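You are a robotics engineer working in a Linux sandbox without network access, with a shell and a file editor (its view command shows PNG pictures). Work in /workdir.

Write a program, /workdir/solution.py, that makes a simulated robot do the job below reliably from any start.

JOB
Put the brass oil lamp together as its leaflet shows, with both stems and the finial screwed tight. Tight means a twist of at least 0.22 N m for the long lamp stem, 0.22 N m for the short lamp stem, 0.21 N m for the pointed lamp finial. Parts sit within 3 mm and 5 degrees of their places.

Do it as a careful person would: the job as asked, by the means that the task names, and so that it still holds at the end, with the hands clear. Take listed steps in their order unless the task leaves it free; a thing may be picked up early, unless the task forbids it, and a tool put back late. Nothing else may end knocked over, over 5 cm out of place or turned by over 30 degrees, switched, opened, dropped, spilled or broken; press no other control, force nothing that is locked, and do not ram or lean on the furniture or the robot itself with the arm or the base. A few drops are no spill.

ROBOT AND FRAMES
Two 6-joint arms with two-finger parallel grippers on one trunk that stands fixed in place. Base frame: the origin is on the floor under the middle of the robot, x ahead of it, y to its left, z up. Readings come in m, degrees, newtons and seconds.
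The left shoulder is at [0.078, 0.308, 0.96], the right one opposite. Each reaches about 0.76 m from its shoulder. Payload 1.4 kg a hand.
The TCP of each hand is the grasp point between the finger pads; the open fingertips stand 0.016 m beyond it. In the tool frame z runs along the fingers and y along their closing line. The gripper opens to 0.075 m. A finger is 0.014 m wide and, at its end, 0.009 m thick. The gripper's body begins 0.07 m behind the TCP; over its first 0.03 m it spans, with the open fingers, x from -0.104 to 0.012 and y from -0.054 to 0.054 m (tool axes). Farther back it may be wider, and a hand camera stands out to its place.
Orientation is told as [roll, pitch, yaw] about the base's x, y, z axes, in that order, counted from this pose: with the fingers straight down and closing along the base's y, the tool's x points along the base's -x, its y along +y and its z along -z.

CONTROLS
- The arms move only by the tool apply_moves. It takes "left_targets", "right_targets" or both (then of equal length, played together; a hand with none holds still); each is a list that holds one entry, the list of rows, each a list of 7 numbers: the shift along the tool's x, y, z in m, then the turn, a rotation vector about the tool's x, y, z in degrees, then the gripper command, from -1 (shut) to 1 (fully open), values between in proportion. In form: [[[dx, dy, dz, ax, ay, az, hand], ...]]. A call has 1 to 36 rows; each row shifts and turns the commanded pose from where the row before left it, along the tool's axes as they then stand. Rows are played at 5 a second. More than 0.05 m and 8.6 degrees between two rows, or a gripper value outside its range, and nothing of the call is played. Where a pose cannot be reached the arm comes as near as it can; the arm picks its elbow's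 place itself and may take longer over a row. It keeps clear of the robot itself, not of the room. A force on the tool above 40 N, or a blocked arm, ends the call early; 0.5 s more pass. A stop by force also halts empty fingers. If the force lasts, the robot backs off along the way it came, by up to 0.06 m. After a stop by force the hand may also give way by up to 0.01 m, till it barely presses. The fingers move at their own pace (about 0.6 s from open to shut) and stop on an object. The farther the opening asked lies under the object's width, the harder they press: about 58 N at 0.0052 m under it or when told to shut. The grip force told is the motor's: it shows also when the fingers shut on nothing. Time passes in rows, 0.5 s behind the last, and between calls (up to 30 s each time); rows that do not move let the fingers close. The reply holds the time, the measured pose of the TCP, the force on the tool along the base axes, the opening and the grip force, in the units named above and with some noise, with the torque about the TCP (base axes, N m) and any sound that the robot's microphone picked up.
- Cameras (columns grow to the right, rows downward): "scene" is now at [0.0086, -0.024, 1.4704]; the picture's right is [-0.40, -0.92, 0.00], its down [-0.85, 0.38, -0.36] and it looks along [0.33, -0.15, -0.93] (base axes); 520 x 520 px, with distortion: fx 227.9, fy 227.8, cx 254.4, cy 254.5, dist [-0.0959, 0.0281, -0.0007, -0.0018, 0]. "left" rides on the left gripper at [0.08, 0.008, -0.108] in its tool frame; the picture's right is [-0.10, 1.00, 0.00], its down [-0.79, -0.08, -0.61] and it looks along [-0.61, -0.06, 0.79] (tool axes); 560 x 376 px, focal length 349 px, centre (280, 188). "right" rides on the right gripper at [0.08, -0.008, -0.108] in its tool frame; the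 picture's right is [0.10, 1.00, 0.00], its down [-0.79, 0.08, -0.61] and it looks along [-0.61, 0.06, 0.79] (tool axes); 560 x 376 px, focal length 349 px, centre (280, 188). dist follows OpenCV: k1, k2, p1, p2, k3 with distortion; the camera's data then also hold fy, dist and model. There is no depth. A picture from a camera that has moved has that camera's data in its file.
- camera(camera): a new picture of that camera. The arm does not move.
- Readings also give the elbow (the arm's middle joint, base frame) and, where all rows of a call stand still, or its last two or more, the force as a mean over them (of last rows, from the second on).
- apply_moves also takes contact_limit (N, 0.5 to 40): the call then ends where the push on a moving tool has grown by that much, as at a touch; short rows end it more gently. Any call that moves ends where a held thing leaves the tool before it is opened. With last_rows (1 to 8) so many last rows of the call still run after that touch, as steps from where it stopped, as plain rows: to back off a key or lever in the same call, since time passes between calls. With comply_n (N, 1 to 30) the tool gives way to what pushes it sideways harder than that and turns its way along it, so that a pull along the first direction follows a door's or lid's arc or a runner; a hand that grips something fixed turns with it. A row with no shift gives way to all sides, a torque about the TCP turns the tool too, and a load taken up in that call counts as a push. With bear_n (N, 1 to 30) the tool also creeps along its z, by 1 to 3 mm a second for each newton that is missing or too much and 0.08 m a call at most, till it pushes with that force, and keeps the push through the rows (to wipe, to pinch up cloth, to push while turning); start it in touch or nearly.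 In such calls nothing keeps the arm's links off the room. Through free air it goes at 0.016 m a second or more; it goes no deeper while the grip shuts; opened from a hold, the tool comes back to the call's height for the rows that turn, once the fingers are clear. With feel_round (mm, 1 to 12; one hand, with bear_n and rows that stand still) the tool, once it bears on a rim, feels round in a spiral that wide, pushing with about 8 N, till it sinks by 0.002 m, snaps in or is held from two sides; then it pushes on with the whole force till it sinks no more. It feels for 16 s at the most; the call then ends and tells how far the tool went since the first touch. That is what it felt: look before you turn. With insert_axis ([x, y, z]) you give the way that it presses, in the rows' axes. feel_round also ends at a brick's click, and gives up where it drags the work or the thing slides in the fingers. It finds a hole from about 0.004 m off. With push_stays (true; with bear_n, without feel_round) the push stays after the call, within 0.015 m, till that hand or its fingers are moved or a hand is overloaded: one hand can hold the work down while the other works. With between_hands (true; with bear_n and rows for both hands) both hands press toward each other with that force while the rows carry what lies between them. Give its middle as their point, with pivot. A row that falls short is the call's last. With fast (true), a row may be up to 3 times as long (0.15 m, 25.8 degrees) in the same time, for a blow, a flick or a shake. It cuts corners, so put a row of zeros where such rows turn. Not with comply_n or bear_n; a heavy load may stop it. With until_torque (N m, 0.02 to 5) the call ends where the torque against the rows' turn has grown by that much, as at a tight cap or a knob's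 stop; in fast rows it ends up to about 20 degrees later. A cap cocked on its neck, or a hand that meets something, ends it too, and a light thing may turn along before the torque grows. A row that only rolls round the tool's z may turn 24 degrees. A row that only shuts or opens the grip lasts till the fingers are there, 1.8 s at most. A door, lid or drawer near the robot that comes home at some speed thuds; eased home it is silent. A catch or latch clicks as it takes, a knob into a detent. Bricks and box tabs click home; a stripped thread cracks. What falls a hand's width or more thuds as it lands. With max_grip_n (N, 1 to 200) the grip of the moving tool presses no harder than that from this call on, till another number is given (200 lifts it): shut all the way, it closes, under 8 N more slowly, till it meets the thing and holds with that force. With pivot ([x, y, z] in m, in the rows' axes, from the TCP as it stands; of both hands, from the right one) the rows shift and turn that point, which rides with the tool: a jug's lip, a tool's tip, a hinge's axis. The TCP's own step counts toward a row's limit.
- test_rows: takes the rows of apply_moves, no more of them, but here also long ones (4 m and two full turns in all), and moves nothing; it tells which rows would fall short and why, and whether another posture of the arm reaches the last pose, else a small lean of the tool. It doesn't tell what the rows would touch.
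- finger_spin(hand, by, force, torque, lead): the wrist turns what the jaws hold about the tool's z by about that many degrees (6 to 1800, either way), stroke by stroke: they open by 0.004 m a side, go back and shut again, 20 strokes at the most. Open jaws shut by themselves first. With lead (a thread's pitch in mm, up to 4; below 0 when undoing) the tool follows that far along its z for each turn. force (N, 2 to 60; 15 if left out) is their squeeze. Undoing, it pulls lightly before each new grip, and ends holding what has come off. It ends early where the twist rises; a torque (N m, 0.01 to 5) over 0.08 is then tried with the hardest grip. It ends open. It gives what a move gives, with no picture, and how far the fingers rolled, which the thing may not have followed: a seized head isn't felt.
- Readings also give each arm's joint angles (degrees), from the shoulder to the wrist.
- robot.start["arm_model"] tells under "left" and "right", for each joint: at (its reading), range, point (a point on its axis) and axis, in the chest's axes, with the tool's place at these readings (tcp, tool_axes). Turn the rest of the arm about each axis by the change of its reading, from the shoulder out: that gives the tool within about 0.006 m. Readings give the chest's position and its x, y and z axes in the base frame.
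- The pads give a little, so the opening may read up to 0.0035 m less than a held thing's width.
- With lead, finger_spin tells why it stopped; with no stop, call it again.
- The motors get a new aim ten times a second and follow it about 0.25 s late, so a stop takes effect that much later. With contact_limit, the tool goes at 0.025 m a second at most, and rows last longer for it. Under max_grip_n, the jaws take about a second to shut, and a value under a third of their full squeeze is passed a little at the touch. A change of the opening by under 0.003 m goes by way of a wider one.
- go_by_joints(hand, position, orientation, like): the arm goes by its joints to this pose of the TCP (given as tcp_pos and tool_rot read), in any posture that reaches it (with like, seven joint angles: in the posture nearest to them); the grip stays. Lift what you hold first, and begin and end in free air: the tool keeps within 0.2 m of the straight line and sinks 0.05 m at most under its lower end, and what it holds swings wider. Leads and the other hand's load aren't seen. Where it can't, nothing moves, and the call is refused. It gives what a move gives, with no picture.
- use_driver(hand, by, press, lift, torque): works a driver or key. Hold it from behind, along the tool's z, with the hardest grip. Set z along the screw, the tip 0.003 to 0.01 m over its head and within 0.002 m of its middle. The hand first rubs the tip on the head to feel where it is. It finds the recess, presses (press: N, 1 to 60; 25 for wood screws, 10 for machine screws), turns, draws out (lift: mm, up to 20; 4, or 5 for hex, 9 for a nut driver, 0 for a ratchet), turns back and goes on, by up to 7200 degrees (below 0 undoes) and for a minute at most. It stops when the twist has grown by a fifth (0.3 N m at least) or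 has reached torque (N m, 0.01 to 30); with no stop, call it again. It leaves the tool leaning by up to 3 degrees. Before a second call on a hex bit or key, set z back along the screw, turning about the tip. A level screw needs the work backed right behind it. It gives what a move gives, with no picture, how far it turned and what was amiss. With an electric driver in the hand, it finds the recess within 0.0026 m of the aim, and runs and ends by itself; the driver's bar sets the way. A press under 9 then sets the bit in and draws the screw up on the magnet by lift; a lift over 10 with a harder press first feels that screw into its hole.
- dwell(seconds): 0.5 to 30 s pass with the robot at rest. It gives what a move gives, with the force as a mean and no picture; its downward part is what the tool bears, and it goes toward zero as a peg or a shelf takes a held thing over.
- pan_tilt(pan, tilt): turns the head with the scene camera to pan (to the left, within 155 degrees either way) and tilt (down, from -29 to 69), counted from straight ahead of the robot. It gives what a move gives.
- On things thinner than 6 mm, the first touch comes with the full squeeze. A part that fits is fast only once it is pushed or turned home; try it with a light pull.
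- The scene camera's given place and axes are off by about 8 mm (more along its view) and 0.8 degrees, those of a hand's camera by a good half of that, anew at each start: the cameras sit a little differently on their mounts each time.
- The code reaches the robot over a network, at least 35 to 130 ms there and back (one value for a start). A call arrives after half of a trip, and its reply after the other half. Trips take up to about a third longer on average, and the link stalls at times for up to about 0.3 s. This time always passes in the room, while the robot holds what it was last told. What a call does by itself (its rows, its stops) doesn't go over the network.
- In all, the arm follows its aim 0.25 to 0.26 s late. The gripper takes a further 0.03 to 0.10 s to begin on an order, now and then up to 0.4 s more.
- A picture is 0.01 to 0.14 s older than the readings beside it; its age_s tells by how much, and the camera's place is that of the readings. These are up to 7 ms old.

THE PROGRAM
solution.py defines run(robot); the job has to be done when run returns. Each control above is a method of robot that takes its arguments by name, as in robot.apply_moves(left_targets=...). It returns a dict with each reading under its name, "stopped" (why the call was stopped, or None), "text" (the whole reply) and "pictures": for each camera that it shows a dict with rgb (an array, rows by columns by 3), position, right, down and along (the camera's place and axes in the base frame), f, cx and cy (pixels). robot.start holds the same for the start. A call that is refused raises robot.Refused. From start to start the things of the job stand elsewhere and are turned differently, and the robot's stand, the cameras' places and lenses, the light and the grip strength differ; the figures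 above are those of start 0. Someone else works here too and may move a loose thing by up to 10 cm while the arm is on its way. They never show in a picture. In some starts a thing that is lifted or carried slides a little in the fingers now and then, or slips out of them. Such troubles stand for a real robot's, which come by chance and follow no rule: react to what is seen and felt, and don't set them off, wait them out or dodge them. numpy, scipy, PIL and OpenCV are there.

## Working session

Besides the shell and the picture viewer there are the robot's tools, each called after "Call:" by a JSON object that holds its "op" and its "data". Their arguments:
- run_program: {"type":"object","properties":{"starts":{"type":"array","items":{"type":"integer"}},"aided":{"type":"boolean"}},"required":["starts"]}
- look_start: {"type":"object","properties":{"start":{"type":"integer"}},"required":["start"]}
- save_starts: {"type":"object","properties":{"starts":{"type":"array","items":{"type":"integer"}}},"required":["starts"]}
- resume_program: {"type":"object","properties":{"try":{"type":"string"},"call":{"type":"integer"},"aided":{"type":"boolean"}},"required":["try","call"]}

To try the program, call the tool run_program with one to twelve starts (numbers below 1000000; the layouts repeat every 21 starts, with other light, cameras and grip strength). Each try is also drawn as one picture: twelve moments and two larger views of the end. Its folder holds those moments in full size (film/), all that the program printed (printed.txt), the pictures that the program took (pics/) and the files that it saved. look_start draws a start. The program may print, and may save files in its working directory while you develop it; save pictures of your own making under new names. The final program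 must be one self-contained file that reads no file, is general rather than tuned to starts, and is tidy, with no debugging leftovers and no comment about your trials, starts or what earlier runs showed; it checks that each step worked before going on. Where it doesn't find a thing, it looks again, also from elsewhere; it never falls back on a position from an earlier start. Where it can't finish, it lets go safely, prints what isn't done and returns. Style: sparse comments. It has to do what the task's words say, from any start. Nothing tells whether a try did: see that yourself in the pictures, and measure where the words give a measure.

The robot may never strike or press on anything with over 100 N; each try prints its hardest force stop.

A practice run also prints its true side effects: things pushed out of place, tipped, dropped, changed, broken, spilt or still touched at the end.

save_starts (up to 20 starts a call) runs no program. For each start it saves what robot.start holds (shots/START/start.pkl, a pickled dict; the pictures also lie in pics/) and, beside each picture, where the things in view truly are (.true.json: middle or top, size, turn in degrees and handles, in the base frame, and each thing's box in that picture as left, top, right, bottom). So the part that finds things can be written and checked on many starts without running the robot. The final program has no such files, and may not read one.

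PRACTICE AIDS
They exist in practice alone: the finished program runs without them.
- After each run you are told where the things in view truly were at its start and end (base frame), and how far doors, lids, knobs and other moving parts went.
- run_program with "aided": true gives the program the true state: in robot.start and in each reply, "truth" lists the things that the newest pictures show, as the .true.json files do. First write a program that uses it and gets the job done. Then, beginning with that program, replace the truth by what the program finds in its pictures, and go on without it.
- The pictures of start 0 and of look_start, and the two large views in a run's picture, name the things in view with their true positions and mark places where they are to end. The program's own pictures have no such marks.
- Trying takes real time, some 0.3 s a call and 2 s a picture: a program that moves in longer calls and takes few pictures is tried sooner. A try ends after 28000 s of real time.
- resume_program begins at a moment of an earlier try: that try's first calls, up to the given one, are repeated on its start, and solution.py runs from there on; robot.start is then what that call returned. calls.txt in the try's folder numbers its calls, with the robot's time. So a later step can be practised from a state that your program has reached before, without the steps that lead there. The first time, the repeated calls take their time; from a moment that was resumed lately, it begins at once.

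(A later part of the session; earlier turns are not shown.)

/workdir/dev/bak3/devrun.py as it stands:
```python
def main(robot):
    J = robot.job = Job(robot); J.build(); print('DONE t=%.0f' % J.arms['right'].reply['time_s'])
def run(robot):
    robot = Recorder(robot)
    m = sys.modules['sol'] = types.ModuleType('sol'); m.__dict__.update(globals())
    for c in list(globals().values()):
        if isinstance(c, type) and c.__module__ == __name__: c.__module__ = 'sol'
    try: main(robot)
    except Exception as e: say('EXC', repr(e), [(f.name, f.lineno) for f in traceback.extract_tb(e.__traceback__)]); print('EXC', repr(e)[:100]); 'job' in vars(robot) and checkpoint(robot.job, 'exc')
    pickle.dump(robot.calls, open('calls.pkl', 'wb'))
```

```bash
cd /workdir/dev; cat finder.py devlog.py devrun.py
```

```text
from track import *


class Sight:
    """Finds the parts in pictures and keeps the estimate in line with what the cameras show."""

    def __init__(self, robot, estimate, arms):
        self.robot, self.estimate, self.arms = robot, estimate, arms
        self.parts = [Part(estimate, shape) for shape in LEAFLET_ORDER]
        self.head = Frame(estimate)
        self.head.attach(None, np.zeros(3), np.eye(3), [0.006, 0.006, 0.01], 0.8)
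        self.top = Frame(estimate)
        self.on_table = self.on_bare = self.off_leaflet = self.sides = self.walls = None
        self.toppled = False

    @property
    def table(self):
        return self.top.origin[2] + self.estimate.x[self.top.slot[2]]

    def take(self, name):
        picture = self.robot.camera(camera=name)['pictures'][name]
        return self.prepare(View(picture), name)

    def prepare(self, view, name):
        """Puts the view at its estimated pose and marks what the arms hide."""
        if name in self.arms:
            self.arms[name].note_view(view)
            view.camera = self.arms[name].camera
        else:
            self.head.origin, self.head.axes = view.eye, view.R
            view.camera = self.head
        view.eye, view.R, _ = view.camera.state()
        for arm in self.arms.values():
            if arm.name == name:
                for finger in arm.fingers():
                    px = view.project(np.vstack([finger, 2 * finger[5] - finger[4], 1.5 * finger[0] - finger[1] / 2]))
                    cv2.fillPoly(view.hidden, [np.round(px).astype(np.int32)], 1)
                p, R = arm.pose()
                cv2.fillPoly(view.hidden, [np.round(view.project(p + RAIL @ R.T)).astype(np.int32)], 2)
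                view.hidden[:] = cv2.dilate(view.hidden, np.ones((7, 7), np.uint8))
        for arm in self.arms.values():
            if arm.name != name:
                centres, radii = arm.balls(arm.joints, arm.opening)
                depths = (centres - view.eye) @ view.R[:, 2]
                for px, radius, depth in zip(view.project(centres), radii, depths):
                    if depth > 0.05 and view.inside(px, -200):
                        cv2.circle(view.hidden, (int(px[0]), int(px[1])), int(view.f * (radius + 0.006) / depth), 2, -1)
        return view

    def outlines(self, view, parts):
        """For each part in view: its outline's pixels and normals, and how they move with the estimate."""
        view.eye, view.R, moves = view.camera.state()
        arm = view.camera.parent
        if arm:
            p, R = arm.pose()
            view.jaws = p, R[:, 1], arm.opening / 2
        bodies = {part: part.body() for part in parts}
        cover = view.mask(bodies.values())
        found = {}
        for part in parts:
            pts, px, normals = view.outline(bodies[part], cover)
            if len(pts) >= 6:
                found[part] = px, normals, view.slopes(pts, px, normals) @ (part.state()[2] - moves)
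        return found

    def spread(self, J):
        return np.sqrt(np.max(np.sum((J @ self.estimate.P) * J, axis=1)))

    def fit(self, view, parts):
        """Fits the estimate to the parts' edges; returns each part's share of fitting edge, and the information."""
        estimate = self.estimate
        prior, info = estimate.x.copy(), np.linalg.inv(estimate.P)
        found = self.outlines(view, parts)
        if not found:
            return {}, info
        spread = {part: self.spread(J) for part, (_, _, J) in found.items()}
        if min(spread.values()) > 6:
            px, normals, J = (np.vstack(column) for column in zip(*found.values()))
            shift = view.best_shift(px, normals, min(3 * np.median(list(spread.values())), 75))
            estimate.step(prior, info, J, -normals @ shift, np.full(len(J), 2 / len(J)), 100)
            found = self.outlines(view, parts)
        if max(spread.values()) > 2.5 and found:
            rows = []
            for part, (px, normals, J) in found.items():
                reach = np.clip(3 * spread.get(part, 0), 2, 18 if min(spread.values()) > 6 else 40)
                rows.append((J, -normals @ view.best_shift(px, normals, reach), np.full(len(J), min(0.05, 2 / len(J)))))
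            estimate.step(prior, info, *(np.concatenate(column) for column in zip(*rows)), 3)
        support, H = {}, info
        for reach in (8, 6, 4, 3, 2.5) if max(spread.values()) > 2.5 else (5, 3, 2.5):
            rows, support = [], {}
            for part, (px, normals, J) in self.outlines(view, parts).items():
                offset, ok = view.edges(px, normals, reach)
                weight = min(1, 30 / len(px)) * (4.5 / reach) ** 2
                rows.append((J[ok], -offset[ok], np.full(ok.sum(), weight)))
                support[part] = np.mean(ok * np.exp(-(offset / 1.4) ** 2)), len(px)
            if rows:
                H = estimate.step(prior, info, *(np.concatenate(column) for column in zip(*rows)), reach / 4)
        return support, H

    def match(self, view, fresh=()):
        """Updates the estimate from a view, and forgets loose parts that are not in their places.

        Returns each part's share of fitting edge, or None if a held part does not fit.
        """
        estimate, arm = self.estimate, view.camera.parent
        x, P, parts = estimate.x, estimate.P, [part for part in self.parts if part.found]
        while True:
            for shaken in (False, True) if arm else (False,):
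                estimate.x, estimate.P = x.copy(), P.copy()
                if shaken:
                    estimate.loosen(arm.play, np.radians([0.2, 0.2, 0.3, 0.7, 0.7, 0.7]))
                support, H = self.fit(view, parts)
                view.support = support  #dev
                totals = {}
                for part, (share, n) in support.items():
                    totals[part.whole] = totals.get(part.whole, 0) + np.array([share * n, n])
                lack = {part: (0.55 if part in fresh else 0.4) - good / n for part, (good, n) in totals.items()}
                missed = [part for part in sorted(lack, key=lack.get) if lack[part] > 0]
                if not missed:
                    if shaken: say('      shaken')  #dev
                    P = np.linalg.inv(H)
                    estimate.P = (P + P.T) / 2
                    view.eye, view.R, _ = view.camera.state()
                    return {part: share for part, (share, n) in support.items() if n >= 16}
            estimate.x, estimate.P, worst = x, P, missed[-1]
            say('      miss', [(p.shape.name, totals[p], p in fresh) for p in missed])  #dev
            if arm and arm.held in missed:
                return None
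            if (worst in fresh or totals[worst][1] >= 20 and lack[worst] > 0.12) and worst.parent is self.top:
                worst.known = False
            parts = [part for part in parts if part.whole is not worst]

    def look(self, name):
        """Takes a picture; returns for each part in it the share of its outline that is where it should be."""
        view, arm, fresh = self.take(name), self.arms.get(name), []
        e0, R0 = view.eye, view.R  #dev
        if arm and not arm.camera_fitted:
            arm.camera_fitted = self.fit_fingers(view)
        seen = self.match(view)
        if arm and arm.held and (seen or {}).get(arm.held, 0) < 0.5:
            seen = self.reseat(view, arm)
        last_places = {part: part.body() for part in self.parts if part.parent}
        if seen is not None and (fresh := self.search(view)):
            seen = self.match(view, fresh)
        for part in fresh:
            if not part.known and part in last_places:
                self.suppose(part, last_places[part])
        log_look(self, view, name, e0, R0, fresh)  #dev
        return seen or {}

    def reseat(self, view, arm):
        """Finds a held part anew, which may have slid or swivelled between the fingers."""
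        part, before, (p, R) = arm.held, arm.held.body(), arm.pose()
        view.eye, view.R, _ = view.camera.state()
        evidence, tries = self.evidence(view, part), []
        for swivel in np.arange(-66, 67, 6):
            T = turn(np.radians(swivel) * R[:, 1])
            body = Body(part.shape, p + T @ (before.base - p), T @ before.axis)
            gain, _, shift = view.best_cover(evidence, [body], np.array([12, 80]))
            body.base += view.R[:, :2] @ shift * ((p - view.eye) @ view.R[:, 2]) / view.f
            tries.append((gain * (1 - abs(swivel) / 600), body))
        for body in (max(tries, key=lambda item: item[0])[1], before):
            part.put(arm, body, 0.005, 5)
            seen = self.match(view)
            say('      reseat', (body.base - before.base) * 1000, angle(body.axis, before.axis), (seen or {}).get(part))  #dev
            if seen and seen.get(part, 0) > 0.5:
                return seen
        part.put(arm, before, 0.005, 5)

    def fit_fingers(self, view):
        """Finds how a hand's camera sits on its mount, from the outline of the open fingers."""
        estimate, arm = self.estimate, view.camera.parent
        pts, normals = [], []
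        for side, finger in zip((1, -1), arm.fingers()):
            px = view.project(finger)
            for k, n in enumerate((24, 16, 2, 6, 24)):
                pts += list(finger[k] + (np.arange(n)[:, None] + 1) / (n + 1) * (finger[k + 1] - finger[k]))
                normals += [side * unit(px[k + 1] - px[k])[::-1] * [1, -1]] * n
        pts, normals = np.array(pts), np.array(normals)
        prior, info, slot = estimate.x.copy(), np.linalg.inv(estimate.P), view.camera.slot
        grid = np.stack(np.meshgrid(*[np.arange(-n, n + 1, n / 10) / 1000 for n in (16, 16, 20)]), -1).reshape(-1, 3)
        px = view.project((pts - (grid @ view.R.T)[:, None]).reshape(-1, 3)).reshape(len(grid), -1, 2)
        light = cv2.GaussianBlur(view.tone.sum(axis=2), (0, 0), 2)
        contrast = view.sample(light, px + 2 * normals) - view.sample(light, px - 2 * normals)
        estimate.x[slot[:3]] += grid[np.clip(contrast, -2, 2).sum(axis=1).argmax()]
        for reach in (8, 6, 4, 3, 2, 2):
            view.eye, view.R, moves = view.camera.state()
            px = view.project(pts)
            offset, ok = view.edges(px, normals, reach, dark=True)
            J = view.slopes(pts, px, normals) @ (arm.state()[2] - moves)
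            H = estimate.step(prior, info, J[ok], -offset[ok], np.full(ok.sum(), 1.6 / reach ** 2), reach / 4)
        if np.mean(ok & (np.abs(offset) < 1)) < 0.55:
            estimate.x = prior
            return False
        estimate.P = np.linalg.inv(H)
        return True

    def stand(self, part, body, shift, view=None):
        """Takes a part to rest on the table, where a view shows it."""
        part.put(self.top, body, [shift, shift, 1e-4 if body.upright else 0.001], 0.03 if body.upright else [1, 1, 12])
        if view:
            for _, _, J in self.outlines(view, [part]).values():
                self.estimate.P = np.linalg.inv(np.linalg.inv(self.estimate.P) + J.T @ J / len(J))

    def suppose(self, part, body):
        """Marks a part as lost; the arms still keep clear of where it may be."""
        self.stand(part, body, 0.1)
        part.known = False

    def group(self, part, body):
        """The body together with all that is mounted on it."""
        riders = [other for other in self.parts if other.parent is part and other.known]
        return [body] + [Body(other.shape, body.at(other.origin[2] + part.shape.grip - other.shape.grip), body.axis)
                         for other in riders]

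    def lay(self, view, evidence, part, axis, box):
        """The place on the table within a box of the picture where a part explains the most brass, and how much."""
        shape = part.shape
        level = shape.resting(self.table * UP, axis).at(shape.middle)[2]
        centre = box[:2] + box[2:] / 2

        def body():
            return Body(shape, view.on_level(centre, level)[0] - shape.middle * axis, axis)

        if view.rays(centre)[0, 2] > -0.05:
            return 0, None
        for reach in (box[2:] // 2 + 3, np.array([3, 3]), np.array([3, 3])):
            gain, area, shift = view.best_cover(evidence, self.group(part, body()), reach)
            centre = centre + shift
        if gain <= 0.3 * area or np.hypot(*body().base[:2]) > 1.0:
            return 0, None
        return gain, body()

    def evidence(self, view, but=None):
        """1 for brass and -1 for anything else, 0 where a known part or an arm is."""
        cover = view.mask([part.body() for part in self.parts if part.found and part is not but])
        return (2 * view.brass - 1) * (cv2.dilate(cover, np.ones((3, 3), np.uint8)) + view.hidden == 0)

    def candidates(self, view, parts):
        """Ways to explain brass that no known part explains, the best first."""
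        evidence = self.evidence(view)
        solid = cv2.morphologyEx((evidence > 0).astype(np.uint8), cv2.MORPH_OPEN, np.ones((3, 3), np.uint8))
        _, _, boxes, centres = cv2.connectedComponentsWithStats(solid)
        found = []
        for box, spot in zip(boxes[1:], view.on_level(centres, self.table + 0.02)[1:]):
            area = box[4] * (np.linalg.norm(spot - view.eye) / view.f) ** 2
            if np.hypot(*spot[:2]) > 1.1 or (self.on_table and self.on_table(spot) < -0.1):
                continue
            for part in parts:
                if area > 0.25 * part.shape.radius ** 2 + 1e-4:
                    for axis in part.shape.rests if self.toppled else [UP]:
                        gain, body = self.lay(view, evidence, part, axis, box[:4])
                        if body and (not self.on_table or self.on_table(body.at(part.shape.middle)) > -0.012):
                            found.append((gain * (1 if body.upright else 0.9), part, body))
        return sorted(found, key=lambda item: -item[0])

    def search(self, view):
        """Looks in a view for the parts whose places are not known; returns those that it found."""
        fresh = []
        while lost := [part for part in self.parts if not part.known]:
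            found = self.candidates(view, lost)
            if not found:
                break
            _, part, body = found[0]
            self.stand(part, body, 0.1, view)
            fresh.append(part)
        return fresh

    def first_sight(self, view):
        """Finds the table's height and extent and the parts on it, in a view from the head."""
        foot, dish = self.parts[:2]
        tries = []
        for height in np.arange(0.6, 0.91, 0.025):
            self.top.attach(None, height * UP, np.eye(3), [1e-5, 1e-5, 0.03], 0.001)
            foot.known = dish.known = False
            total = []
            for part in (dish, foot):
                for gain, _, body in self.candidates(view, [part])[:1]:
                    self.stand(part, body, 0.01)
                    total.append((gain, body.base))
            if len(total) == 2:
                tries.append((total[0][0] + total[1][0], height, total[0][1], total[1][1]))
        foot.known = dish.known = False
        if not tries:
            return False
        _, height, a, b = max(tries, key=lambda item: item[0])
        self.top.attach(None, height * UP, np.eye(3), [1e-5, 1e-5, 0.03], 0.001)
        prior, fits = self.estimate.x.copy(), []
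        for spots in ((a, b), (b, a)):
            for part, spot in zip((foot, dish), spots):
                self.stand(part, Body(part.shape, spot), 0.1, view)
            fits.append((sum(share for share, _ in self.fit(view, [foot, dish])[0].values()), spots))
            self.estimate.x = prior.copy()
        for part, spot in zip((foot, dish), max(fits, key=lambda item: item[0])[1]):
            self.stand(part, Body(part.shape, spot), 0.1, view)
        if len(self.match(view)) < 2:
            foot.known = dish.known = False
            return False
        self.map_table(view)
        self.match(view, self.search(view))
        return True

    def map_table(self, view):
        """Maps the table top by the colour round the parts, and the pale leaflet that stands on it."""
        view.eye, view.R, _ = view.camera.state()
        ground = Plan.points(self.table)
        px = view.project(ground.reshape(-1, 3)).reshape(*ground.shape[:2], 2)
        colour = np.log(view.sample(cv2.GaussianBlur(view.rgb, (0, 0), 1.2), px) + 4)
        gap = np.min([part.body().gap(ground) for part in self.parts if part.known], axis=0)
        near = (gap > 0.015) & (gap < 0.04)
        green = colour[..., 1] - colour[..., 0]
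        green -= np.percentile(green[near], 75)
        shown = view.inside(px, 2) & (ground[..., 0] > 0.15) & (view.sample(view.hidden, px) == 0)
        bare = Plan.patch((green > -0.04) & shown, near)
        top, sides = Plan.rectangle(bare | (gap < 0.01))
        sides = sides[np.argsort(np.ptp(ground[top] @ sides.T, axis=0))]
        self.sides = sides * np.sign(sides @ self.parts[0].body().base)[:, None]
        self.walls = (ground[top] @ self.sides.T).max(axis=0) + [0, 0.2]
        pale = shown & (green < -0.05) & (green > -0.2) & (view.sample(view.brass, px) < 0.3)
        pale &= (Plan(top).depth > 0.02) & (colour.mean(axis=2) > np.median(colour[bare]) - 0.2)
        pale = Plan.patch(pale, top)
        corners, eye = np.argwhere(pale), (view.eye[:2] - Plan.CORNER) / Plan.CELL
        leaflet = Plan.hull(np.vstack([corners, 2 * corners - eye])) if len(corners) > 100 else pale
        self.on_table, self.off_leaflet = Plan(top & ~leaflet), Plan(~leaflet)
        self.on_bare = Plan(top & ~leaflet & ~Plan.patch(top & (green < -0.5), top, 7))

    def fixed_gap(self, points):
        """Distances from the table, the leaflet, which leans back, and the walls behind the table and past its end."""
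        height = points[..., 2] - self.table
        leaflet = self.off_leaflet(points - 0.3 * np.minimum(height, 0.25)[..., None] * self.sides[0])
        walls = (self.walls - points @ self.sides.T).min(axis=-1)
        return np.minimum.reduce([height, np.maximum(leaflet, height - 0.3), walls])


class Plan:
    """An area seen from above; called with points, it tells how far inside they lie."""

    CELL, CORNER, SIZE = 0.005, np.array([-0.3, -1.0]), np.array([290, 400])

    def __init__(self, area):
        self.depth = (ndimage.distance_transform_edt(area) - ndimage.distance_transform_edt(~area)) * self.CELL

    @classmethod
    def points(cls, z):
        xy = np.moveaxis(np.indices(cls.SIZE), 0, -1) * cls.CELL + cls.CORNER
        return np.dstack([xy, np.full(cls.SIZE, z)])

    @classmethod
    def hull(cls, cells):
        corners = cv2.convexHull(cells[:, ::-1].astype(np.int32))
        return cv2.fillConvexPoly(np.zeros(cls.SIZE, np.uint8), corners, 1) > 0

    @classmethod
    def rectangle(cls, area):
        """The rectangle round an area that runs along most of its edge, and the directions of its sides."""
        edge = np.argwhere(area & ~ndimage.binary_erosion(area))
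        a = np.radians(np.arange(0, 90, 0.5))
        axes = np.array([[np.cos(a), np.sin(a)], [-np.sin(a), np.cos(a)]]).transpose(2, 0, 1)
        turned = edge @ axes.transpose(0, 2, 1)
        low, high = turned.min(axis=1, keepdims=True), turned.max(axis=1, keepdims=True)
        k = np.exp(-np.minimum(turned - low, high - turned).min(axis=2) / 2).sum(axis=1).argmax()
        return cls.hull(np.where([[0, 0], [0, 1], [1, 1], [1, 0]], high[k], low[k]) @ axes[k]), np.c_[axes[k], [0, 0]]

    @staticmethod
    def patch(area, where, width=3):
        """The connected piece of an area, without its thin bits, that has most in common with another."""
        labels = ndimage.label(ndimage.binary_opening(area, np.ones((width, width))))[0]
        return labels == 1 + np.bincount(labels[where], minlength=2)[1:].argmax()

    def __call__(self, points):
        cell = np.clip(np.round((points[..., :2] - self.CORNER) / self.CELL).astype(int), 0, self.SIZE - 1)
        return self.depth[cell[..., 0], cell[..., 1]]
import pickle, os, time, traceback, sys, types
np.set_printoptions(precision=1, suppress=True, linewidth=200)
TRUE = {'lamp foot':0,'round drip dish':1,'long lamp stem':2,'ribbed lamp bead':3,'short lamp stem':4,'spouted oil dish':5,'pointed lamp finial':6}
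LOGF = open('log.txt', 'w')
def say(*a):
    print(*a, file=LOGF, flush=True)
class Recorder:
    def __init__(self, robot):
        self.r, self.start, self.Refused, self.n, self.truth, self.last = robot, robot.start, robot.Refused, 0, {}, robot.start
        self.calls = []
    def __getattr__(self, k):
        f = getattr(self.r, k)
        def call(**kw):
            r = f(**kw); self.n += 1; self.last = r
            for t in r.get('truth') or []:
                if t['name'] in TRUE:
                    old = self.truth.get(TRUE[t['name']]); self.truth[TRUE[t['name']]] = t
                    if old and np.linalg.norm(np.subtract(old['centre'], t['centre'])) > 0.008 and old['foot_top_z'][0] < 0.732 and t['foot_top_z'][0] < 0.732:
                        say('  [%d] TRUE MOVE' % self.n, t['name'], old['centre'], t['centre'], t['tilt'])
            self.calls.append((k, kw, {a: b for a, b in r.items() if a not in ('pictures', 'truth')}, dict(self.truth)))
            if r.get('stopped'): say('  [%d] %s stopped: %s' % (self.n, k, r['stopped'][:150]))
            tx = r.get('text', '')
            for line in tx.split('\n'):
                if any(w in line.lower() for w in ('sound', 'heard', 'thud', 'crack', 'click', 'short of', 'fell short')): say('  [%d] TEXT' % self.n, line[:200])
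            return r
        return call
def draw(S, v, name):
    im = np.clip(v.rgb[:, :, ::-1] * 1.4, 0, 255).astype(np.uint8).copy()
    for part, (px, n, J) in S.outlines(v, [p for p in S.parts if p.found]).items():
        off, ok = v.edges(px, n, 3)
        for p, o, k in zip(px, off, ok):
            cv2.circle(im, (int(round(p[0])), int(round(p[1]))), 0, (0, 255, 0) if k and abs(o) < 0.8 else ((255, 255, 0) if k else (0, 0, 255)), -1)
    cv2.imwrite(name + '.jpg', im, [cv2.IMWRITE_JPEG_QUALITY, 92])
def log_look(S, v, name, e0, R0, fresh):
    say('[%d] look' % S.robot.n, name, (v.eye - e0) * 1000, np.degrees(rotvec(v.R @ R0.T)), ' '.join('%s %.2f/%d' % (p.shape.name[:4], a, n) for p, (a, n) in v.support.items()), ['FRESH ' + p.shape.name for p in fresh] or '')
    draw(S, v, 'd%03d' % S.robot.n)
def state(J, tag, arm):
    r = arm.reading; p, R = arm.pose(); a, A = arm.aimed()
    say('[%d] %s t=%.0f' % (J.robot.n, tag, arm.reply['time_s']), 'tcp', p * 1000, 'aim-', (a - p) * 1000, np.degrees(rotvec(A @ R.T)), 'F', r['force'], 'M', r['moment'].tolist(), 'op %.1f' % (arm.opening * 1000), 'g', r['grasp_force'])
def true_of(J, part):
    t = J.robot.truth.get(J.parts.index(part))
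    return t and (t['centre'], t['yaw'], t['tilt'])
def tell(J, *parts):
    for p in parts:
        b = p.body(); say('     ', b.shape.name, 'mid', b.at(b.shape.height / 2) * 1000, 'tilt', np.degrees(b.axis[:2]), p.known, 'true', true_of(J, p))
def in_hand(J, arm):
    b = arm.held.body(); p, R = arm.pose(); say('      in hand', (b.at(b.shape.grip) - p) @ R * 1000, 'lean %.1f side %.1f' % (np.degrees(np.arctan2(-(b.axis @ R)[0], -(b.axis @ R)[2])), np.degrees((b.axis @ R)[1])), 'op %.1f' % (arm.opening * 1000))
def checkpoint(self, name):
    robot = self.robot; say('CHECKPOINT', name, robot.n)
    for o in (self, self.sight, *self.arms.values()): o.robot = None
    pickle.dump((robot.n, self), open(name + '.pkl', 'wb'))
    for o in (self, self.sight, *self.arms.values()): o.robot = robot
def load(robot, path):
    n, self = pickle.load(open(path, 'rb')); robot.n = n
    for o in (self, self.sight, *self.arms.values()): o.robot = robot
    return self
def main(robot):
    J = robot.job = Job(robot); J.build(); J.stand_down(); print('DONE t=%.0f' % J.arms['right'].reply['time_s'])
def run(robot):
    robot = Recorder(robot)
    m = sys.modules['sol'] = types.ModuleType('sol'); m.__dict__.update(globals())
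    for c in list(globals().values()):
        if isinstance(c, type) and c.__module__ == __name__: c.__module__ = 'sol'
    try: main(robot)
    except Exception as e: say('EXC', repr(e), [(f.name, f.lineno) for f in traceback.extract_tb(e.__traceback__)]); print('EXC', repr(e)[:100]); 'job' in vars(robot) and checkpoint(robot.job, 'exc')
    pickle.dump(robot.calls, open('calls.pkl', 'wb'))
```

```bash
cd /workdir/dev; sed -n 1,330p job.py
```

```text
from hands import *

LEANS, YAWS = np.meshgrid(np.arange(20, 61, 5), np.arange(-85, 86, 5), indexing='ij')
LYING_GRASPS = np.array(np.meshgrid(np.arange(-20, 21, 10), np.arange(40, 141, 10), [0, 180])).reshape(3, -1)
TOWING = np.array(np.meshgrid(np.arange(-80, 81, 10), np.arange(20, 66, 5), np.arange(-90, 91, 30))).reshape(3, -1)
TOW_LAG = 0.008
STANDOFF, JAW_ROOM, EMPTY = 0.09, 0.02, 0.003
CARRY_GRIP, SCREW_GRIP = 60, 28
FINGERTIP = FINGER[2] * [1, 0, 1]


def open_width(part):
    return min(FULL_OPENING, part.shape.width + JAW_ROOM)


def gripped(arm, part):
    return abs(arm.opening - part.shape.width + 0.001) < 0.006


def hold(body, yaw, lean, roll=0):
    """The tool pose that takes a part; the lean counts from its axis and the heading round it."""
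    shy = 0.003 if body.upright else 0.0075
    return body.at(body.shape.grip) - shy * toward(yaw) @ body.axes.T, body.axes @ attitude(yaw, lean, roll)


class Job:
    def __init__(self, robot):
        self.robot, estimate = robot, Estimate()
        self.arms = {name: Arm(robot, name, estimate) for name in ('left', 'right')}
        self.sight = Sight(robot, estimate, self.arms)
        self.room = Room(self.sight)
        self.parts, self.foot = self.sight.parts, self.sight.parts[0]
        self.random, self.whim = np.random.default_rng(0), 0.0

    # Finding things

    def get_bearings(self):
        sight = self.sight
        for name, arm in self.arms.items():
            arm.camera_fitted = sight.fit_fingers(sight.prepare(View(self.robot.start['pictures'][name]), name))
            arm.drive(arm.spaced([arm.aim, arm.solve(*arm.home)[0]]))
        for pan in (0, -35, 35, None):
            view = sight.take('scene')
            if sight.first_sight(view):
                break
            if pan is None:
                raise Trouble('the foot and the drip dish are not to be seen')
            self.robot.pan_tilt(pan=pan, tilt=65)
        self.survey(self.ready_first(self.parts[1].body().base)[0])
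        sight.map_table(view)
        tell(self, *self.parts); say('leaflet', (sight.off_leaflet.depth < 0).sum(), sight.sides.round(2).tolist(), sight.walls * 1000, 'table', (sight.on_table.depth > 0).sum())  #dev

    def viewpoints(self, arm, spots, margin):
        """Free poses, picked at random, in which the hand's camera faces one of the spots."""
        n = 400
        spots = spots[self.random.integers(len(spots), size=n)]
        yaw, lean, roll, back = self.random.uniform([-55, 0, -20, 0.08], [55, 45, 20, 0.24], (n, 4)).T
        R = attitude(heading((spots - arm.chain.base).T) + yaw, lean, roll)
        p = spots - R @ arm.mount[1][:, 2] * back[:, None] + R @ arm.mount[1][:, 1] * 0.05
        joints, slack = arm.solve(p, R)
        ok = (slack > 6) & (self.room.gaps(arm, joints, FULL_OPENING) > margin) & ((p + R @ arm.mount[0])[:, 0] > 0.2)
        return joints[ok]

    def survey(self, arm):
        """Looks at the parts from many sides, which tells how the arm truly stands."""
        self.clear_for(arm)
        visited = []
        for k in range(8):
            spots = np.array([part.body().base for part in self.parts if part.found])
            if not len(spots):
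                raise Trouble('the parts are out of sight')
            choices = self.viewpoints(arm, 0.6 * spots + 0.4 * spots.mean(axis=0), 0.09 if k < 2 else 0.05)
            if not len(choices):
                continue
            novelty = np.min([np.linalg.norm((choices - joints) * [2, 1, 1, 1, 1, 1], axis=1) for joints in visited]
                             or [-np.abs(choices[:, 4])], axis=0)
            visited.append(choices[novelty.argmax()])
            self.look_from(arm, visited[-1])
        arm.calibrated = True

    def look_from(self, arm, joints):
        with suppress(NoWay):
            self.room.go(arm, *arm.truly(joints)[:2])
        return self.sight.look(arm.name)

    def park(self, arm):
        if np.linalg.norm(arm.pose()[0] - arm.home[0]) > 0.03:
            self.room.go(arm, *arm.home)

    def clear_for(self, arm):
        for other in self.arms.values():
            if other is not arm:
                self.park(other)

    def use(self, arm):
        self.clear_for(arm)
        if not arm.calibrated:
            self.survey(arm)

    def look_near(self, spots, margin):
        """Points a hand's camera at one of the spots."""
        for arm in self.ready_first(spots[0]):
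            for joints in self.viewpoints(arm, spots, margin)[:1]:
                self.use(arm)
                return self.look_from(arm, joints)

    def find(self, *needed):
        """Makes sure that the parts' places are known, looking from elsewhere if need be."""
        self.sight.look('scene')
        for attempt in range(13):
            lost = [part for part in (needed if attempt else self.parts) if not part.found]
            if not lost:
                return
            self.sight.toppled |= attempt > 1
            if attempt % 3 == 0:
                self.clear_for(None)
                if attempt:
                    self.robot.pan_tilt(pan=heading(self.foot.body().base) + (20, 0, -20)[attempt // 3 % 3], tilt=65)
                self.sight.look('scene')
            else:
                around = lost[0] if lost[0].parent and attempt % 3 == 1 else self.foot
                self.look_near(around.body().base + self.random.normal(0, 0.07, (50, 3)) * [1, 1, 0], 0.1)
        if lost := [part.shape.name for part in needed if not part.found]:
            raise Lost('cannot find the ' + ' and the '.join(lost))

    # Planning

    def best_of(self, ease, cost):
        """The flat index of the choice that is possible, roomy and cheap; after setbacks chance has a say."""
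        return np.argmax(ease + 10 * (ease > 0) - cost + self.random.uniform(0, self.whim, ease.shape))

    def ready_first(self, spot):
        return sorted(self.arms.values(), key=lambda arm: np.linalg.norm(spot - arm.chain.base) - arm.calibrated
                      + self.random.uniform(0, self.whim))

    def ease(self, arm, part, p, R, shifts, opening=None, **options):
        """How much room an arm has at poses and their shifts: 0 is just enough, 1 is plenty."""
        joints, slack = arm.solve(np.array([p + shift for shift in shifts]), R)
        ease = np.minimum(1, (slack - 1.5) / 12).min(axis=0)
        for poses in joints:
            near = ease > -2
            gap = self.room.gaps(arm, poses[near], open_width(part) if opening is None else opening, part, False, **options)
            ease[near] = np.minimum(ease[near], (gap - 0.003) / 0.012)
        return ease

    def seat_height(self, part):
        return sum(shape.seat for shape in LEAFLET_ORDER[:self.parts.index(part)])

    def tip_height(self, part):
        return max(self.seat_height(other) + other.shape.height for other in self.parts[:self.parts.index(part)])

    def on_lamp(self, part, height):
        lamp = self.foot.body()
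        return Body(part.shape, lamp.at(height), lamp.axis)

    def height(self, part):
        lamp = self.foot.body()
        return (part.body().base - lamp.base) @ lamp.axis

    def mounting_leans(self, arm, part):
        """For each lean, the room that the arm has to bring a part onto the lamp."""
        body = self.on_lamp(part, self.seat_height(part))
        p, R = hold(body, heading(body.base - arm.chain.base) + YAWS, LEANS)
        rise = self.tip_height(part) - self.seat_height(part) + 0.015
        ease = self.ease(arm, part, p, R, (0, rise * UP, -0.05 * R[..., 2]), without=[part])
        return np.where(LEANS > part.shape.lean, -1, ease - np.abs(YAWS) / 200).max(axis=1, keepdims=True)

    def grasp(self, arm, part, body, limit=1, **options):
        """The best way to take a part that rests as this body, and the room that it leaves."""
        if body.upright:
            ways = heading(body.base - arm.chain.base) + YAWS, LEANS
            cost = np.abs(YAWS) / 150 + np.abs(LEANS - 27) / 50
        else:
            yaw, lean, roll = ways = LYING_GRASPS
            cost = np.abs(yaw) / 50 + lean / 25 + roll / 150
        p, R = hold(body, *ways)
        shifts = [0.03 * UP] + [-back * R[..., 2] for back in np.linspace(0, STANDOFF, 5)]
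        ease = np.minimum(limit, self.ease(arm, part, p, R, shifts, **options))
        best = self.best_of(ease, cost - limit / 2)
        return [values.flat[best] for values in ways], ease.max()

    def free_spots(self, part, radius, near, avoid):
        """Places on the bare table with room round them, the nearest first."""
        spots = Plan.points(self.sight.table)[::5, ::5].reshape(-1, 3)
        room = np.min([self.sight.on_bare(spots), self.sight.on_table(spots) - 0.02]
                      + [distance.cdist(spots[:, :2], other.body().skin()[:, :2]).min(axis=1) - 0.025
                         - 0.13 * (other is avoid) for other in self.parts if other.parent and other is not part], axis=0)
        spots = spots[(room > radius) & (spots[:, 0] > 0.27)]
        return spots[np.argsort(np.linalg.norm(spots - near, axis=1))]

    # Handling

    def see(self, arm, part, least=0.5):
        """Looks at a part on the table or the lamp, which has to be where it was."""
        before = part.body()
        (self.foot if part.parent is self.foot else part).loosen([0.002, 0.002, 0], [0, 0, 3 * (not before.upright)])
        share = self.sight.look(arm.name).get(part, 0)
        body = part.body()
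        if not part.found or np.linalg.norm(body.base - before.base) > 0.02 or angle(body.axis, before.axis) > 15:
            raise Trouble(f'the {part.shape.name} has been moved')
        if share < least:
            part.known = part.mounted or part is self.foot
            raise Trouble(f'the {part.shape.name} does not look as it should')

    def reach(self, arm, part, *way):
        """Brings the open fingers round a part."""
        p, R = hold(part.body(), *way)
        self.room.go(arm, p - STANDOFF * R[:, 2], R)
        arm.jaws(open_width(part))
        self.see(arm, part)
        p, R = hold(part.body(), *way)
        arm.line(p - 0.035 * R[:, 2], R)
        self.see(arm, part)
        arm.nudge(*hold(part.body(), *way))
        self.see(arm, part, 0.4)
        arm.settle(*hold(part.body(), *way))

    def pinch(self, arm, part, force):
        arm.jaws(0, force)
        state(self, 'shut', arm)  #dev
        if not gripped(arm, part):
            raise Trouble(f'the fingers did not close on the {part.shape.name}')

    def pick(self, arm, part, *way):
        say('pick', part.shape.name, arm.name, round(way[0] - part.body().upright * heading(part.body().base - arm.chain.base)), way[1:])  #dev
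        self.reach(arm, part, *way)
        self.pinch(arm, part, CARRY_GRIP)
        body, (p, R) = part.body(), arm.pose()
        body.base += R[:, 1] * ((p - body.at(part.shape.grip)) @ R[:, 1])
        part.put(arm, body, 0.0007, 0.7)
        arm.held = part
        in_hand(self, arm)  #dev
        arm.line(p + (0.035 if body.upright else 0.01 + part.shape.grip) * UP, R)
        self.check_load(arm)

    def look_at_load(self, arm):
        """Sees how the held part sits in the fingers now; returns what else is seen."""
        if arm.reading['grasp_force'] < SCREW_GRIP / 2:
            arm.rest()
        if arm.opening < EMPTY:
            raise Trouble(f'the {arm.held.shape.name} has slipped out')
        arm.held.loosen(0.0005, 0.7)
        seen = self.sight.look(arm.name)
        in_hand(self, arm)  #dev
        return seen

    def check_load(self, arm):
        seen, part = self.look_at_load(arm), arm.held
        slid = np.linalg.norm(part.body().at(part.shape.grip) - arm.pose()[0])
        if seen.get(part, 0) < 0.5 or slid > 0.018 or not gripped(arm, part):
            raise Trouble(f'the {part.shape.name} has slipped')
        return seen

    def carrying(self, arm, body, yaw, tilt=0):
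        """The tool pose that holds its load as this body, turned to a heading round it and tilted that way."""
        load, (p, R) = arm.held.body(), arm.pose()
        T = body.axes @ attitude(yaw, tilt) @ TOOL_DOWN @ frame(load.axis, np.cross(R[:, 1], load.axis)).T
        return body.base + T @ (p - load.base), T @ R

    def carrying_way(self, arm, body, rise, wobble=0):
        """The best heading and tilt to set the load down as this body from above, or None."""
        yaw, tilt = np.meshgrid(np.arange(-180, 180, 5), np.unique(np.linspace(-wobble, wobble, 5)))
        p, R = self.carrying(arm, body, yaw, tilt)
        ease = self.ease(arm, arm.held, p, R, (0, rise * UP, -0.05 * R[..., 2]))
        best = self.best_of(ease, np.abs(arm.solve(p, R)[0][..., 4:]).sum(axis=-1) / 2.3 + np.abs(tilt) / 12)
        return (yaw.flat[best], tilt.flat[best]) if ease.flat[best] > 0 else None

    def let_go(self, arm, rest=None):
        """Leaves the load on the lamp, or resting on the table as the given body."""
        part, arm.held = arm.held, None
        height = self.height(part) if part.shape.tight else self.seat_height(part)
        if rest:
            self.sight.stand(part, rest, 0.004)
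        else:
            part.put(self.foot, self.on_lamp(part, height), [0.0005, 0.0005, 0.003], 0.5)
        arm.jaws(open_width(part))
        self.back_off(arm)

    def back_off(self, arm, by=0.06):
        p, R = arm.aimed()
        arm.line(p - by * R[:, 2], R)

    def resting_place(self, arm, avoid):
        """Where and how to stand the load, or else to lay it so that it can be stood up from there."""
        part, shape, here = arm.held, arm.held.shape, arm.pose()[0]
        for spot in self.free_spots(part, shape.radius, here, avoid)[:300]:
            body = shape.resting(spot)
            if (way := self.carrying_way(arm, body, 0.03, shape.wobble)) and self.access(part, body) > 0.3:
                return body, way
        handy = np.where((LYING_GRASPS[1] <= 60) & (LYING_GRASPS[2] == 0), 1, -1)
        for spot in self.free_spots(part, 0.7 * shape.height, here, avoid)[:90:3]:
            for body in (shape.resting(spot, axis) for axis in shape.rests[1::2]):
                if (way := self.carrying_way(arm, body, 0.03)) and self.grasp(arm, part, body, handy)[1] > 0.1:
                    return body, way
        raise Lost(f'there is no place to put the {shape.name} down')

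    def put_down(self, arm, avoid=None):
        """Sets the load on a free spot, well away from a part to avoid."""
        for _ in range(4):
            body, way = self.resting_place(arm, avoid)
            say('put down', body.base * 1000, body.axis, way)  #dev
            p, R = self.carrying(arm, body, *way)
            self.room.go(arm, p + 0.028 * UP, R)
            self.look_at_load(arm)
            if angle(self.carrying(arm, body, *way)[1][:, 2], R[:, 2]) < 10:
                break
        p, R = self.carrying(arm, body, *way)
        arm.nudge(p + 0.014 * UP, R)
        sure = self.look_at_load(arm).get(arm.held, 0) > 0.5
        p, R = self.carrying(arm, body, *way)
        arm.nudge(p + 0.01 * UP, R)
        arm.line(p - (0.003 if sure else 0.012) * UP, R, 0.002, contact_limit=8)
        state(self, 'set down', arm)  #dev
        body.base[:2] = arm.held.body().base[:2]
        self.let_go(arm, body)

    # Mounting

    def watch_lamp(self, arm):
        before = self.foot.body().base
        self.foot.loosen([0.001, 0.001, 0])
        seen = self.check_load(arm)
        if not any(part.whole is self.foot for part in seen):
            self.sight.look('scene')
        if not self.foot.found:
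            raise Trouble('the lamp is out of sight')
        return np.linalg.norm(self.foot.body().base - before) < 0.01

    def hover(self, arm, part):
        """Holds a part just over the stud; returns the tool's heading."""
```

```bash
cd /workdir/dev; sed -n 331,640p job.py
```

```text
        tip, seat = self.tip_height(part), self.seat_height(part)
        for _ in range(3):
            if not (way := self.carrying_way(arm, self.on_lamp(part, seat), tip - seat + 0.02)):
                break
            yaw = way[0]
            self.room.go(arm, *self.carrying(arm, self.on_lamp(part, tip + 0.02), yaw))
            if self.watch_lamp(arm):
                self.sight.look('scene')
                return yaw
        raise Trouble(f'cannot bring the {part.shape.name} over the lamp')

    def tap(self, arm, part, yaw):
        """Tries spot after spot with a light touch, till the part's hole has taken the stud."""
        tip, miss = self.tip_height(part), np.zeros(3)
        for above in (0.012, 0.007):
            arm.nudge(*self.carrying(arm, self.on_lamp(part, tip + above), yaw))
        for n in range(45):
            spot = self.on_lamp(part, tip + 0.002)
            spot.base += frame(UP, toward(yaw)) @ (np.sqrt(n) * toward(137.5 * n) * [0.00055, 0.00032, 0])
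            p, R = self.carrying(arm, spot, yaw)
            above = [[*arm.aimed()[0][:2], p[2] + 0.006]] + [p - miss + rise * UP for rise in (0.007, 0.004, 0.0015, 0)]
            if arm.solve(p + 0.004 * UP, R)[1] < -1:
                raise NoWay(f'the {part.shape.name} is held too awkwardly')
            arm.through(above, R)
            miss = np.clip(miss + 0.4 * (part.body().base - spot.base), -0.006, 0.006)
            if n % 4 == 0 and not self.watch_lamp(arm):
                raise Trouble('the lamp has been moved')
            a = (part.body().base - self.foot.body().at(tip)) @ frame(UP, toward(yaw)) * 1000  #dev
            arm.shift((tip - 0.004 - self.height(part)) * UP)
            say('   TAP', a, (part.body().base - self.foot.body().at(tip)) @ frame(UP, toward(yaw)) * 1000, arm.reading['force'])  #dev
            if self.height(part) < tip - 0.0025:
                arm.shift(-0.0035 * UP)
                self.watch_lamp(arm)
                say('   IN?', (part.body().base - self.foot.body().at(tip)) @ frame(UP, toward(yaw)) * 1000, arm.reading['force'], true_of(self, part))  #dev
                if self.height(part) < tip - 0.0033:
                    return
        raise Trouble(f'the {part.shape.name} does not go on the stud')

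    def thread(self, arm, part):
        """Lowers the held part over the stud, onto its seat or the start of its thread."""
        self.tap(arm, part, self.hover(arm, part))
        goal = self.tip_height(part) - 0.009 if part.shape.tight else self.seat_height(part) - 0.002
        for push in (12,) if part.shape.tight else (12, 18, 24):
            if self.height(part) > goal + 0.004:
                arm.shift((goal - self.height(part)) * UP, contact_limit=push)
                state(self, 'seated h %.1f' % ((self.height(part) - self.seat_height(part)) * 1000), arm)  #dev
        self.let_go(arm)

    def stroke(self, arm, part):
        """The lean and the first and last headings of the longest stroke round a part on the lamp."""
        body = part.body()
        yaws = heading(body.base - arm.chain.base) + YAWS
        p, R = hold(body, yaws, LEANS)
        ok = (self.ease(arm, part, p, R, [0]) > 0.4) & (np.abs(YAWS) <= 65)
        ok &= self.ease(arm, part, p, R, [-STANDOFF * R[..., 2]]) > 0
        runs = [(lean, *row[where][[-1, 0]]) for lean, row, line in zip(LEANS[:, 0], yaws, ok)
                for where, in ndimage.find_objects(ndimage.label(line)[0])]
        return max(runs, key=lambda run: run[1] - run[2] - abs(run[0] - 35), default=(0, 0, 0))

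    def swing(self, arm, part, lean, start, end, step, sink=0.0, **options):
        """Turns the tool round a part's axis."""
        s = np.linspace(0, 1, int(abs(end - start) / step) + 2)[1:]
        p, R = hold(part.body(), start + s * (end - start), lean)
        return arm.drive(arm.solve(p - sink * s[:, None] * UP, R)[0], **options)

    def tighten(self, arm, part, lean, yaw, last):
        """Turns a part in small steps, weighing the twist beyond the arm's own friction; tells whether it is tight."""
        def twist(by):
            arm.drive(arm.solve(*hold(part.body(), np.full(3, yaw - by), lean))[0])
            return arm.reading['moment'][2]

        friction = np.mean([twist(by) for by in (2, 4, 6)][1:])
        self.pinch(arm, part, CARRY_GRIP)
        twists = [0]
        while 6 + 2 * len(twists) < min(52, yaw - last) and np.mean(twists[-2:]) < part.shape.tight + 0.17:
            twists.append(twist(6 + 2 * len(twists)) - friction)
        say('   TWIST %.2f' % friction, np.round(twists, 2).tolist(), true_of(self, part), true_of(self, self.foot))  #dev
        arm.jaws(open_width(part))
        return np.mean(twists[-2:]) > part.shape.tight + 0.1

    def screw(self, part):
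        """Turns a part down its thread, stroke by stroke, till it is tight."""
        strokes = {arm: self.stroke(arm, part) for arm in self.arms.values()}
        arm = max(strokes, key=lambda arm: strokes[arm][1] - strokes[arm][2] + 60 * arm.calibrated)
        self.use(arm)
        lean, first, last = self.stroke(arm, part)
        say('screw', arm.name, lean, first, last)  #dev
        if first - last < 40:
            raise Trouble(f'there is no room to turn the {part.shape.name}')
        self.reach(arm, part, first, lean)
        turned = 0
        while turned < 3600:
            self.pinch(arm, part, SCREW_GRIP)
            snug = self.swing(arm, part, lean, first, last, 6, 0.001, until_torque=part.shape.tight)
            snug |= arm.reading['moment'][2] > 0.25
            turned += first - last
            state(self, 'turned %d' % turned, arm)  #dev
            arm.jaws(open_width(part))
            if snug:
                start = min(first, (first + last) / 2 + 25)
                self.take_up(arm, part, lean, start)
                if self.tighten(arm, part, lean, start, last):
                    return self.back_off(arm)
            self.take_up(arm, part, lean, first)
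        raise Trouble(f'the {part.shape.name} does not come tight')

    def take_up(self, arm, part, lean, yaw):
        """Brings the open fingers round a part on the lamp to a new heading."""
        arm.lead = np.zeros(6)
        self.swing(arm, part, lean, yaw + (heading(arm.aimed()[1][:, 2]) - yaw + 180) % 360 - 180, yaw, 7)
        part.loosen([0.0002, 0.0002, 0.001], 0.2)
        self.see(arm, part, 0.4)
        say('   h %.1f' % ((self.height(part) - self.seat_height(part)) * 1000), true_of(self, part), true_of(self, self.foot))  #dev
        arm.settle(*hold(part.body(), yaw, lean))

    # Getting at things

    def access(self, part, body, **options):
        """The most room that an arm has to take a part standing as this body and mount it."""
        return max(self.grasp(arm, part, body, self.mounting_leans(arm, part), **options)[1]
                   for arm in self.arms.values())

    def take(self, part, to_mount):
        """Picks a part up, if an arm can; returns that arm."""
        for arm in self.ready_first(part.body().base):
            for _ in range(2):
                way, ease = self.grasp(arm, part, part.body(), self.mounting_leans(arm, part) if to_mount else 1)
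                if ease <= 0:
                    break
                self.use(arm)
            else:
                self.pick(arm, part, *way)
                return arm

    def towing(self, arm, part):
        """A tool pose with a fingertip inside a dish's rim, and the shift that draws the dish best toward reach."""
        body, (radius, height) = part.body(), part.shape.ledge
        inward = heading(arm.chain.base - body.base)
        others = [other.body() for other in self.parts if other.parent and other is not part]
        least, plans = min(self.access(part, body), 0) + 0.15, []
        for way in toward(inward + np.arange(-80, 81, 20)):
            R, cost = attitude(inward + 180 + TOWING[0], *TOWING[1:]), np.abs(TOWING[[0, 2]]).sum(axis=0) / 150
            p, ease = body.at(height) + radius * way - R @ FINGERTIP, 1
            for length in np.arange(0, 0.17, 0.015):
                shifts = length * way + 0.004 * UP, length * way + 0.034 * UP
                ease = np.minimum(ease, self.ease(arm, part, p, R, shifts, 0, without=[part]))
                p, R, cost, ease = (values[ease > 0] for values in (p, R, cost, ease))
                end = Body(part.shape, body.base + length * way)
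                if not len(p) or length and (min(other.gap(end.skin()).min() for other in others) < 0.006
                                             or self.sight.on_table(end.base) < part.shape.radius):
                    break
                if length > TOW_LAG:
                    end.base -= TOW_LAG * way
                    k = self.best_of(ease, cost)
                    access = self.access(part, end, without=[part])
                    if access > least:
                        plans.append((min(access, 0.4) + 0.2 * ease[k] - 2 * length, p[k], R[k], length * way))
                    if access > 0.4:
                        break
        return plans and max(plans, key=lambda plan: plan[0])[1:]

    def tow(self, arm, part):
        """Draws a dish nearer, if the arm can."""
        if not (plan := self.towing(arm, part)):
            return False
        if not arm.calibrated:
            self.use(arm)
            return True
        self.clear_for(arm)
        (p, R, shift), before = plan, part.body().base
        say('tow', p * 1000, shift * 1000, heading(R[:, 2]), angle(R[:, 2], -UP))  #dev
        arm.jaws(0, 10)
        self.room.go(arm, p + 0.034 * UP, R)
        self.see(arm, part, 0.4)
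        arm.nudge(p + part.body().base - before + 0.018 * UP, R)
        self.see(arm, part, 0.4)
        p = p + part.body().base - before
        arm.settle(p + 0.012 * UP, R)
        arm.line(p - 0.003 * UP, R, 0.002)
        state(self, 'pressed', arm)  #dev
        for _ in range(3):
            arm.shift((p + shift - arm.pose()[0]) * [1, 1, 0], 0.005)
            state(self, 'towed', arm)  #dev
        arm.line(p + shift + 0.034 * UP, R)
        self.sight.stand(part, Body(part.shape, before + shift - TOW_LAG * unit(shift)), 0.015)
        self.sight.look(arm.name)
        tell(self, part)  #dev
        return True

    def move(self, part, avoid):
        """Stands a part elsewhere, if an arm can take it."""
        self.find(part)
        if not part.body().upright:
            for _ in range(2):
                part.loosen([0.003, 0.003, 0], [0, 0, 5])
                self.look_near(part.body().at(part.shape.middle)[None], 0.04)
            self.find(part)
            tell(self, part)  #dev
        if arm := self.take(part, False):
            self.put_down(arm, avoid)
        return bool(arm)

    def make_way(self, part):
        """Moves a part that cannot be taken as it stands, or what is in its way."""
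        body = part.body()
        gaps = {other: body.gap(other.body().skin()).min() for other in self.parts[1:]
                if other.parent is self.sight.top and other is not part}
        near = [other for other in sorted(gaps, key=gaps.get) if gaps[other] < 0.1]
        blocking = (other for other in gaps
                    if any(self.grasp(arm, part, body, without=[other])[1] > 0.2 for arm in self.arms.values()))
        if not (self.move(part, None) or any(self.move(other, part) for other in blocking)
                or part.shape.ledge and any(self.tow(arm, part) for arm in self.ready_first(body.base))
                or any(self.move(other, part) for other in near)):
            raise Lost(f'the {part.shape.name} is out of reach')

    def fetch(self, part):
        """Picks a part up with an arm that can mount it; returns that arm."""
        for _ in range(9):
            if part.body().upright and (arm := self.take(part, True)):
                return arm
            self.make_way(part)
            self.find(part)
        raise Trouble(f'cannot get at the {part.shape.name}')

    def check_seat(self, part):
        arm = min(self.arms.values(), key=lambda arm: np.linalg.norm(arm.pose()[0] - part.body().base))
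        part.loosen([0.0002, 0.0002, 0.002])
        self.see(arm, part)
        for _ in range(3):
            say('   seat %.1f' % ((self.height(part) - self.seat_height(part)) * 1000))  #dev
            if abs(self.height(part) - self.seat_height(part)) < 0.0025:
                part.mounted = True
                return
            part.loosen([0.0002, 0.0002, 0.002])
            self.look_near(part.body().base[None], 0.04)
        raise Trouble(f'the {part.shape.name} is not on its seat')

    def unload(self, arm):
        """Puts the load away, or notes that it is gone."""
        part, (p, R) = arm.held, arm.pose()
        arm.rest()
        tip, height = self.tip_height(part), self.height(part)
        at_stud = np.linalg.norm(part.body().base - self.foot.body().at(height)) < 0.01 and height < tip + 0.01
        if arm.opening < EMPTY:
            arm.held, self.sight.toppled = None, True
            if at_stud:
                part.put(self.foot, self.on_lamp(part, self.seat_height(part) + 0.005 * (part.shape.tight > 0)), 0.004, 1)
            else:
                self.sight.suppose(part, part.shape.resting(np.r_[part.body().base[:2], self.sight.table]))
            return
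        if at_stud:
            arm.line(p + (tip + 0.02 - height) * UP, R, 0.004)
        self.put_down(arm)

    def recover(self):
        """Gets the hands empty and out of the way."""
        for arm in self.arms.values():
            arm.lead = np.zeros(6)
            if arm.held:
                self.unload(arm)
            if arm.grip < 0 and arm.opening > EMPTY:
                arm.jaws(min(FULL_OPENING, max(arm.opening + JAW_ROOM, 0.055)))
            if self.room.gaps(arm, arm.joints, arm.opening) < 0.015:
                self.room.retreat(arm)

    def mount(self, part):
        for attempt in range(10):
            self.whim = 0.25 * max(0, attempt - 1)
            try:
                if attempt:
                    self.recover()
                self.find(self.foot, part)
                if part.parent is not self.foot:
                    self.thread(self.fetch(part), part)
                if part.shape.tight:
                    self.screw(part)
                return self.check_seat(part)
            except Lost:
                raise
            except Trouble as trouble:
                say('TROUBLE', trouble); print('trouble:', part.shape.name, str(trouble)[:70])  #dev
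                last = trouble
        raise last

    def build(self):
        self.get_bearings()
        for part in self.parts[1:]:
            checkpoint(self, part.shape.name.split()[0])  #dev
            self.mount(part)

    def abandon(self, arm):
        """Lowers the load onto the table just as it is held."""
        body, (p, R) = arm.held.body(), arm.pose()
        lowest = np.vstack([body.skin(), *arm.fingers()])[:, 2].min()
        for spot in self.free_spots(arm.held, 0.05, p, None)[:200:10]:
            goal = p + spot - [*body.at(body.shape.middle)[:2], lowest]
            with suppress(NoWay):
                self.room.go(arm, goal + 0.03 * UP, R)
                arm.line(goal - 0.005 * UP, R, 0.002, contact_limit=8)
                return self.let_go(arm, body.shape.resting(spot))

    def stand_down(self):
        """Leaves the hands empty and clear of everything."""
        for _ in range(3):
            with suppress(Trouble):
                self.recover()
                return self.clear_for(None)
            for arm in self.arms.values():
                with suppress(Trouble):
                    self.abandon(arm) if arm.held else self.park(arm)
```

```bash
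cd /workdir/dev; mkdir -p bak4; cp *.py bak4/; cat ed.py; python3 -m pyflakes --version; python3 --version; cat s1.py
```

```text
def edit(name, *pairs):
    s=open(name).read()
    for a,b in pairs:
        if isinstance(a,tuple):
            i=s.index(a[0]); j=s.index(a[1],i) if a[1] else len(s); s=s[:i]+b+s[j:]
        else:
            assert a in s, (name,a); s=s.replace(a,b)
    open(name,'w').write(s)
Python 3.13.15
import sys,glob,re,pickle,numpy as np
for d in sorted(sum((glob.glob(f'/workdir/runs/{a}*') for a in sys.argv[1:]),[])):
    L=open(d+'/log.txt').read().split('\n');out=[];taps=0
    for l in L:
        if l.startswith('CHECKPOINT'): out.append('\n  '+l.split()[1][:4]+'@'+l.split()[2])
        elif l.startswith('pick'): out.append('pick('+re.sub(r'np.int64|[(),]','',l[5:])+')')
        elif l.startswith(('TROUBLE','EXC','NOWAY')): out.append('!!'+l[:150])
        elif l.startswith(('put down','tow','screw')): out.append(re.sub(r'np.\w+64|\s+',' ',l)[:44] if l.startswith('screw') else l[:3].upper())
        elif 'TRUE MOVE' in l: out.append('<'+l.strip()[:90]+'>')
        elif l.startswith('   TAP'): taps+=1
        elif l.startswith('   IN?'): out.append('in%d'%taps);taps=0
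        elif 'TWIST' in l: t=eval(l[l.index('['):l.index(']')+1]);out.append('tw%.2f/%d'%(np.mean(t[-2:]),len(t)))
        elif 'reseat' in l: out.append('R')
        elif 'shaken' in l: out.append('s')
        elif l.startswith('      miss'): out.append('m')
        elif l.startswith('   seat'): out.append('seat'+l.split()[1])
    print(d.split('/')[-1],' '.join(out))
python3.13: No module named pyflakes
```

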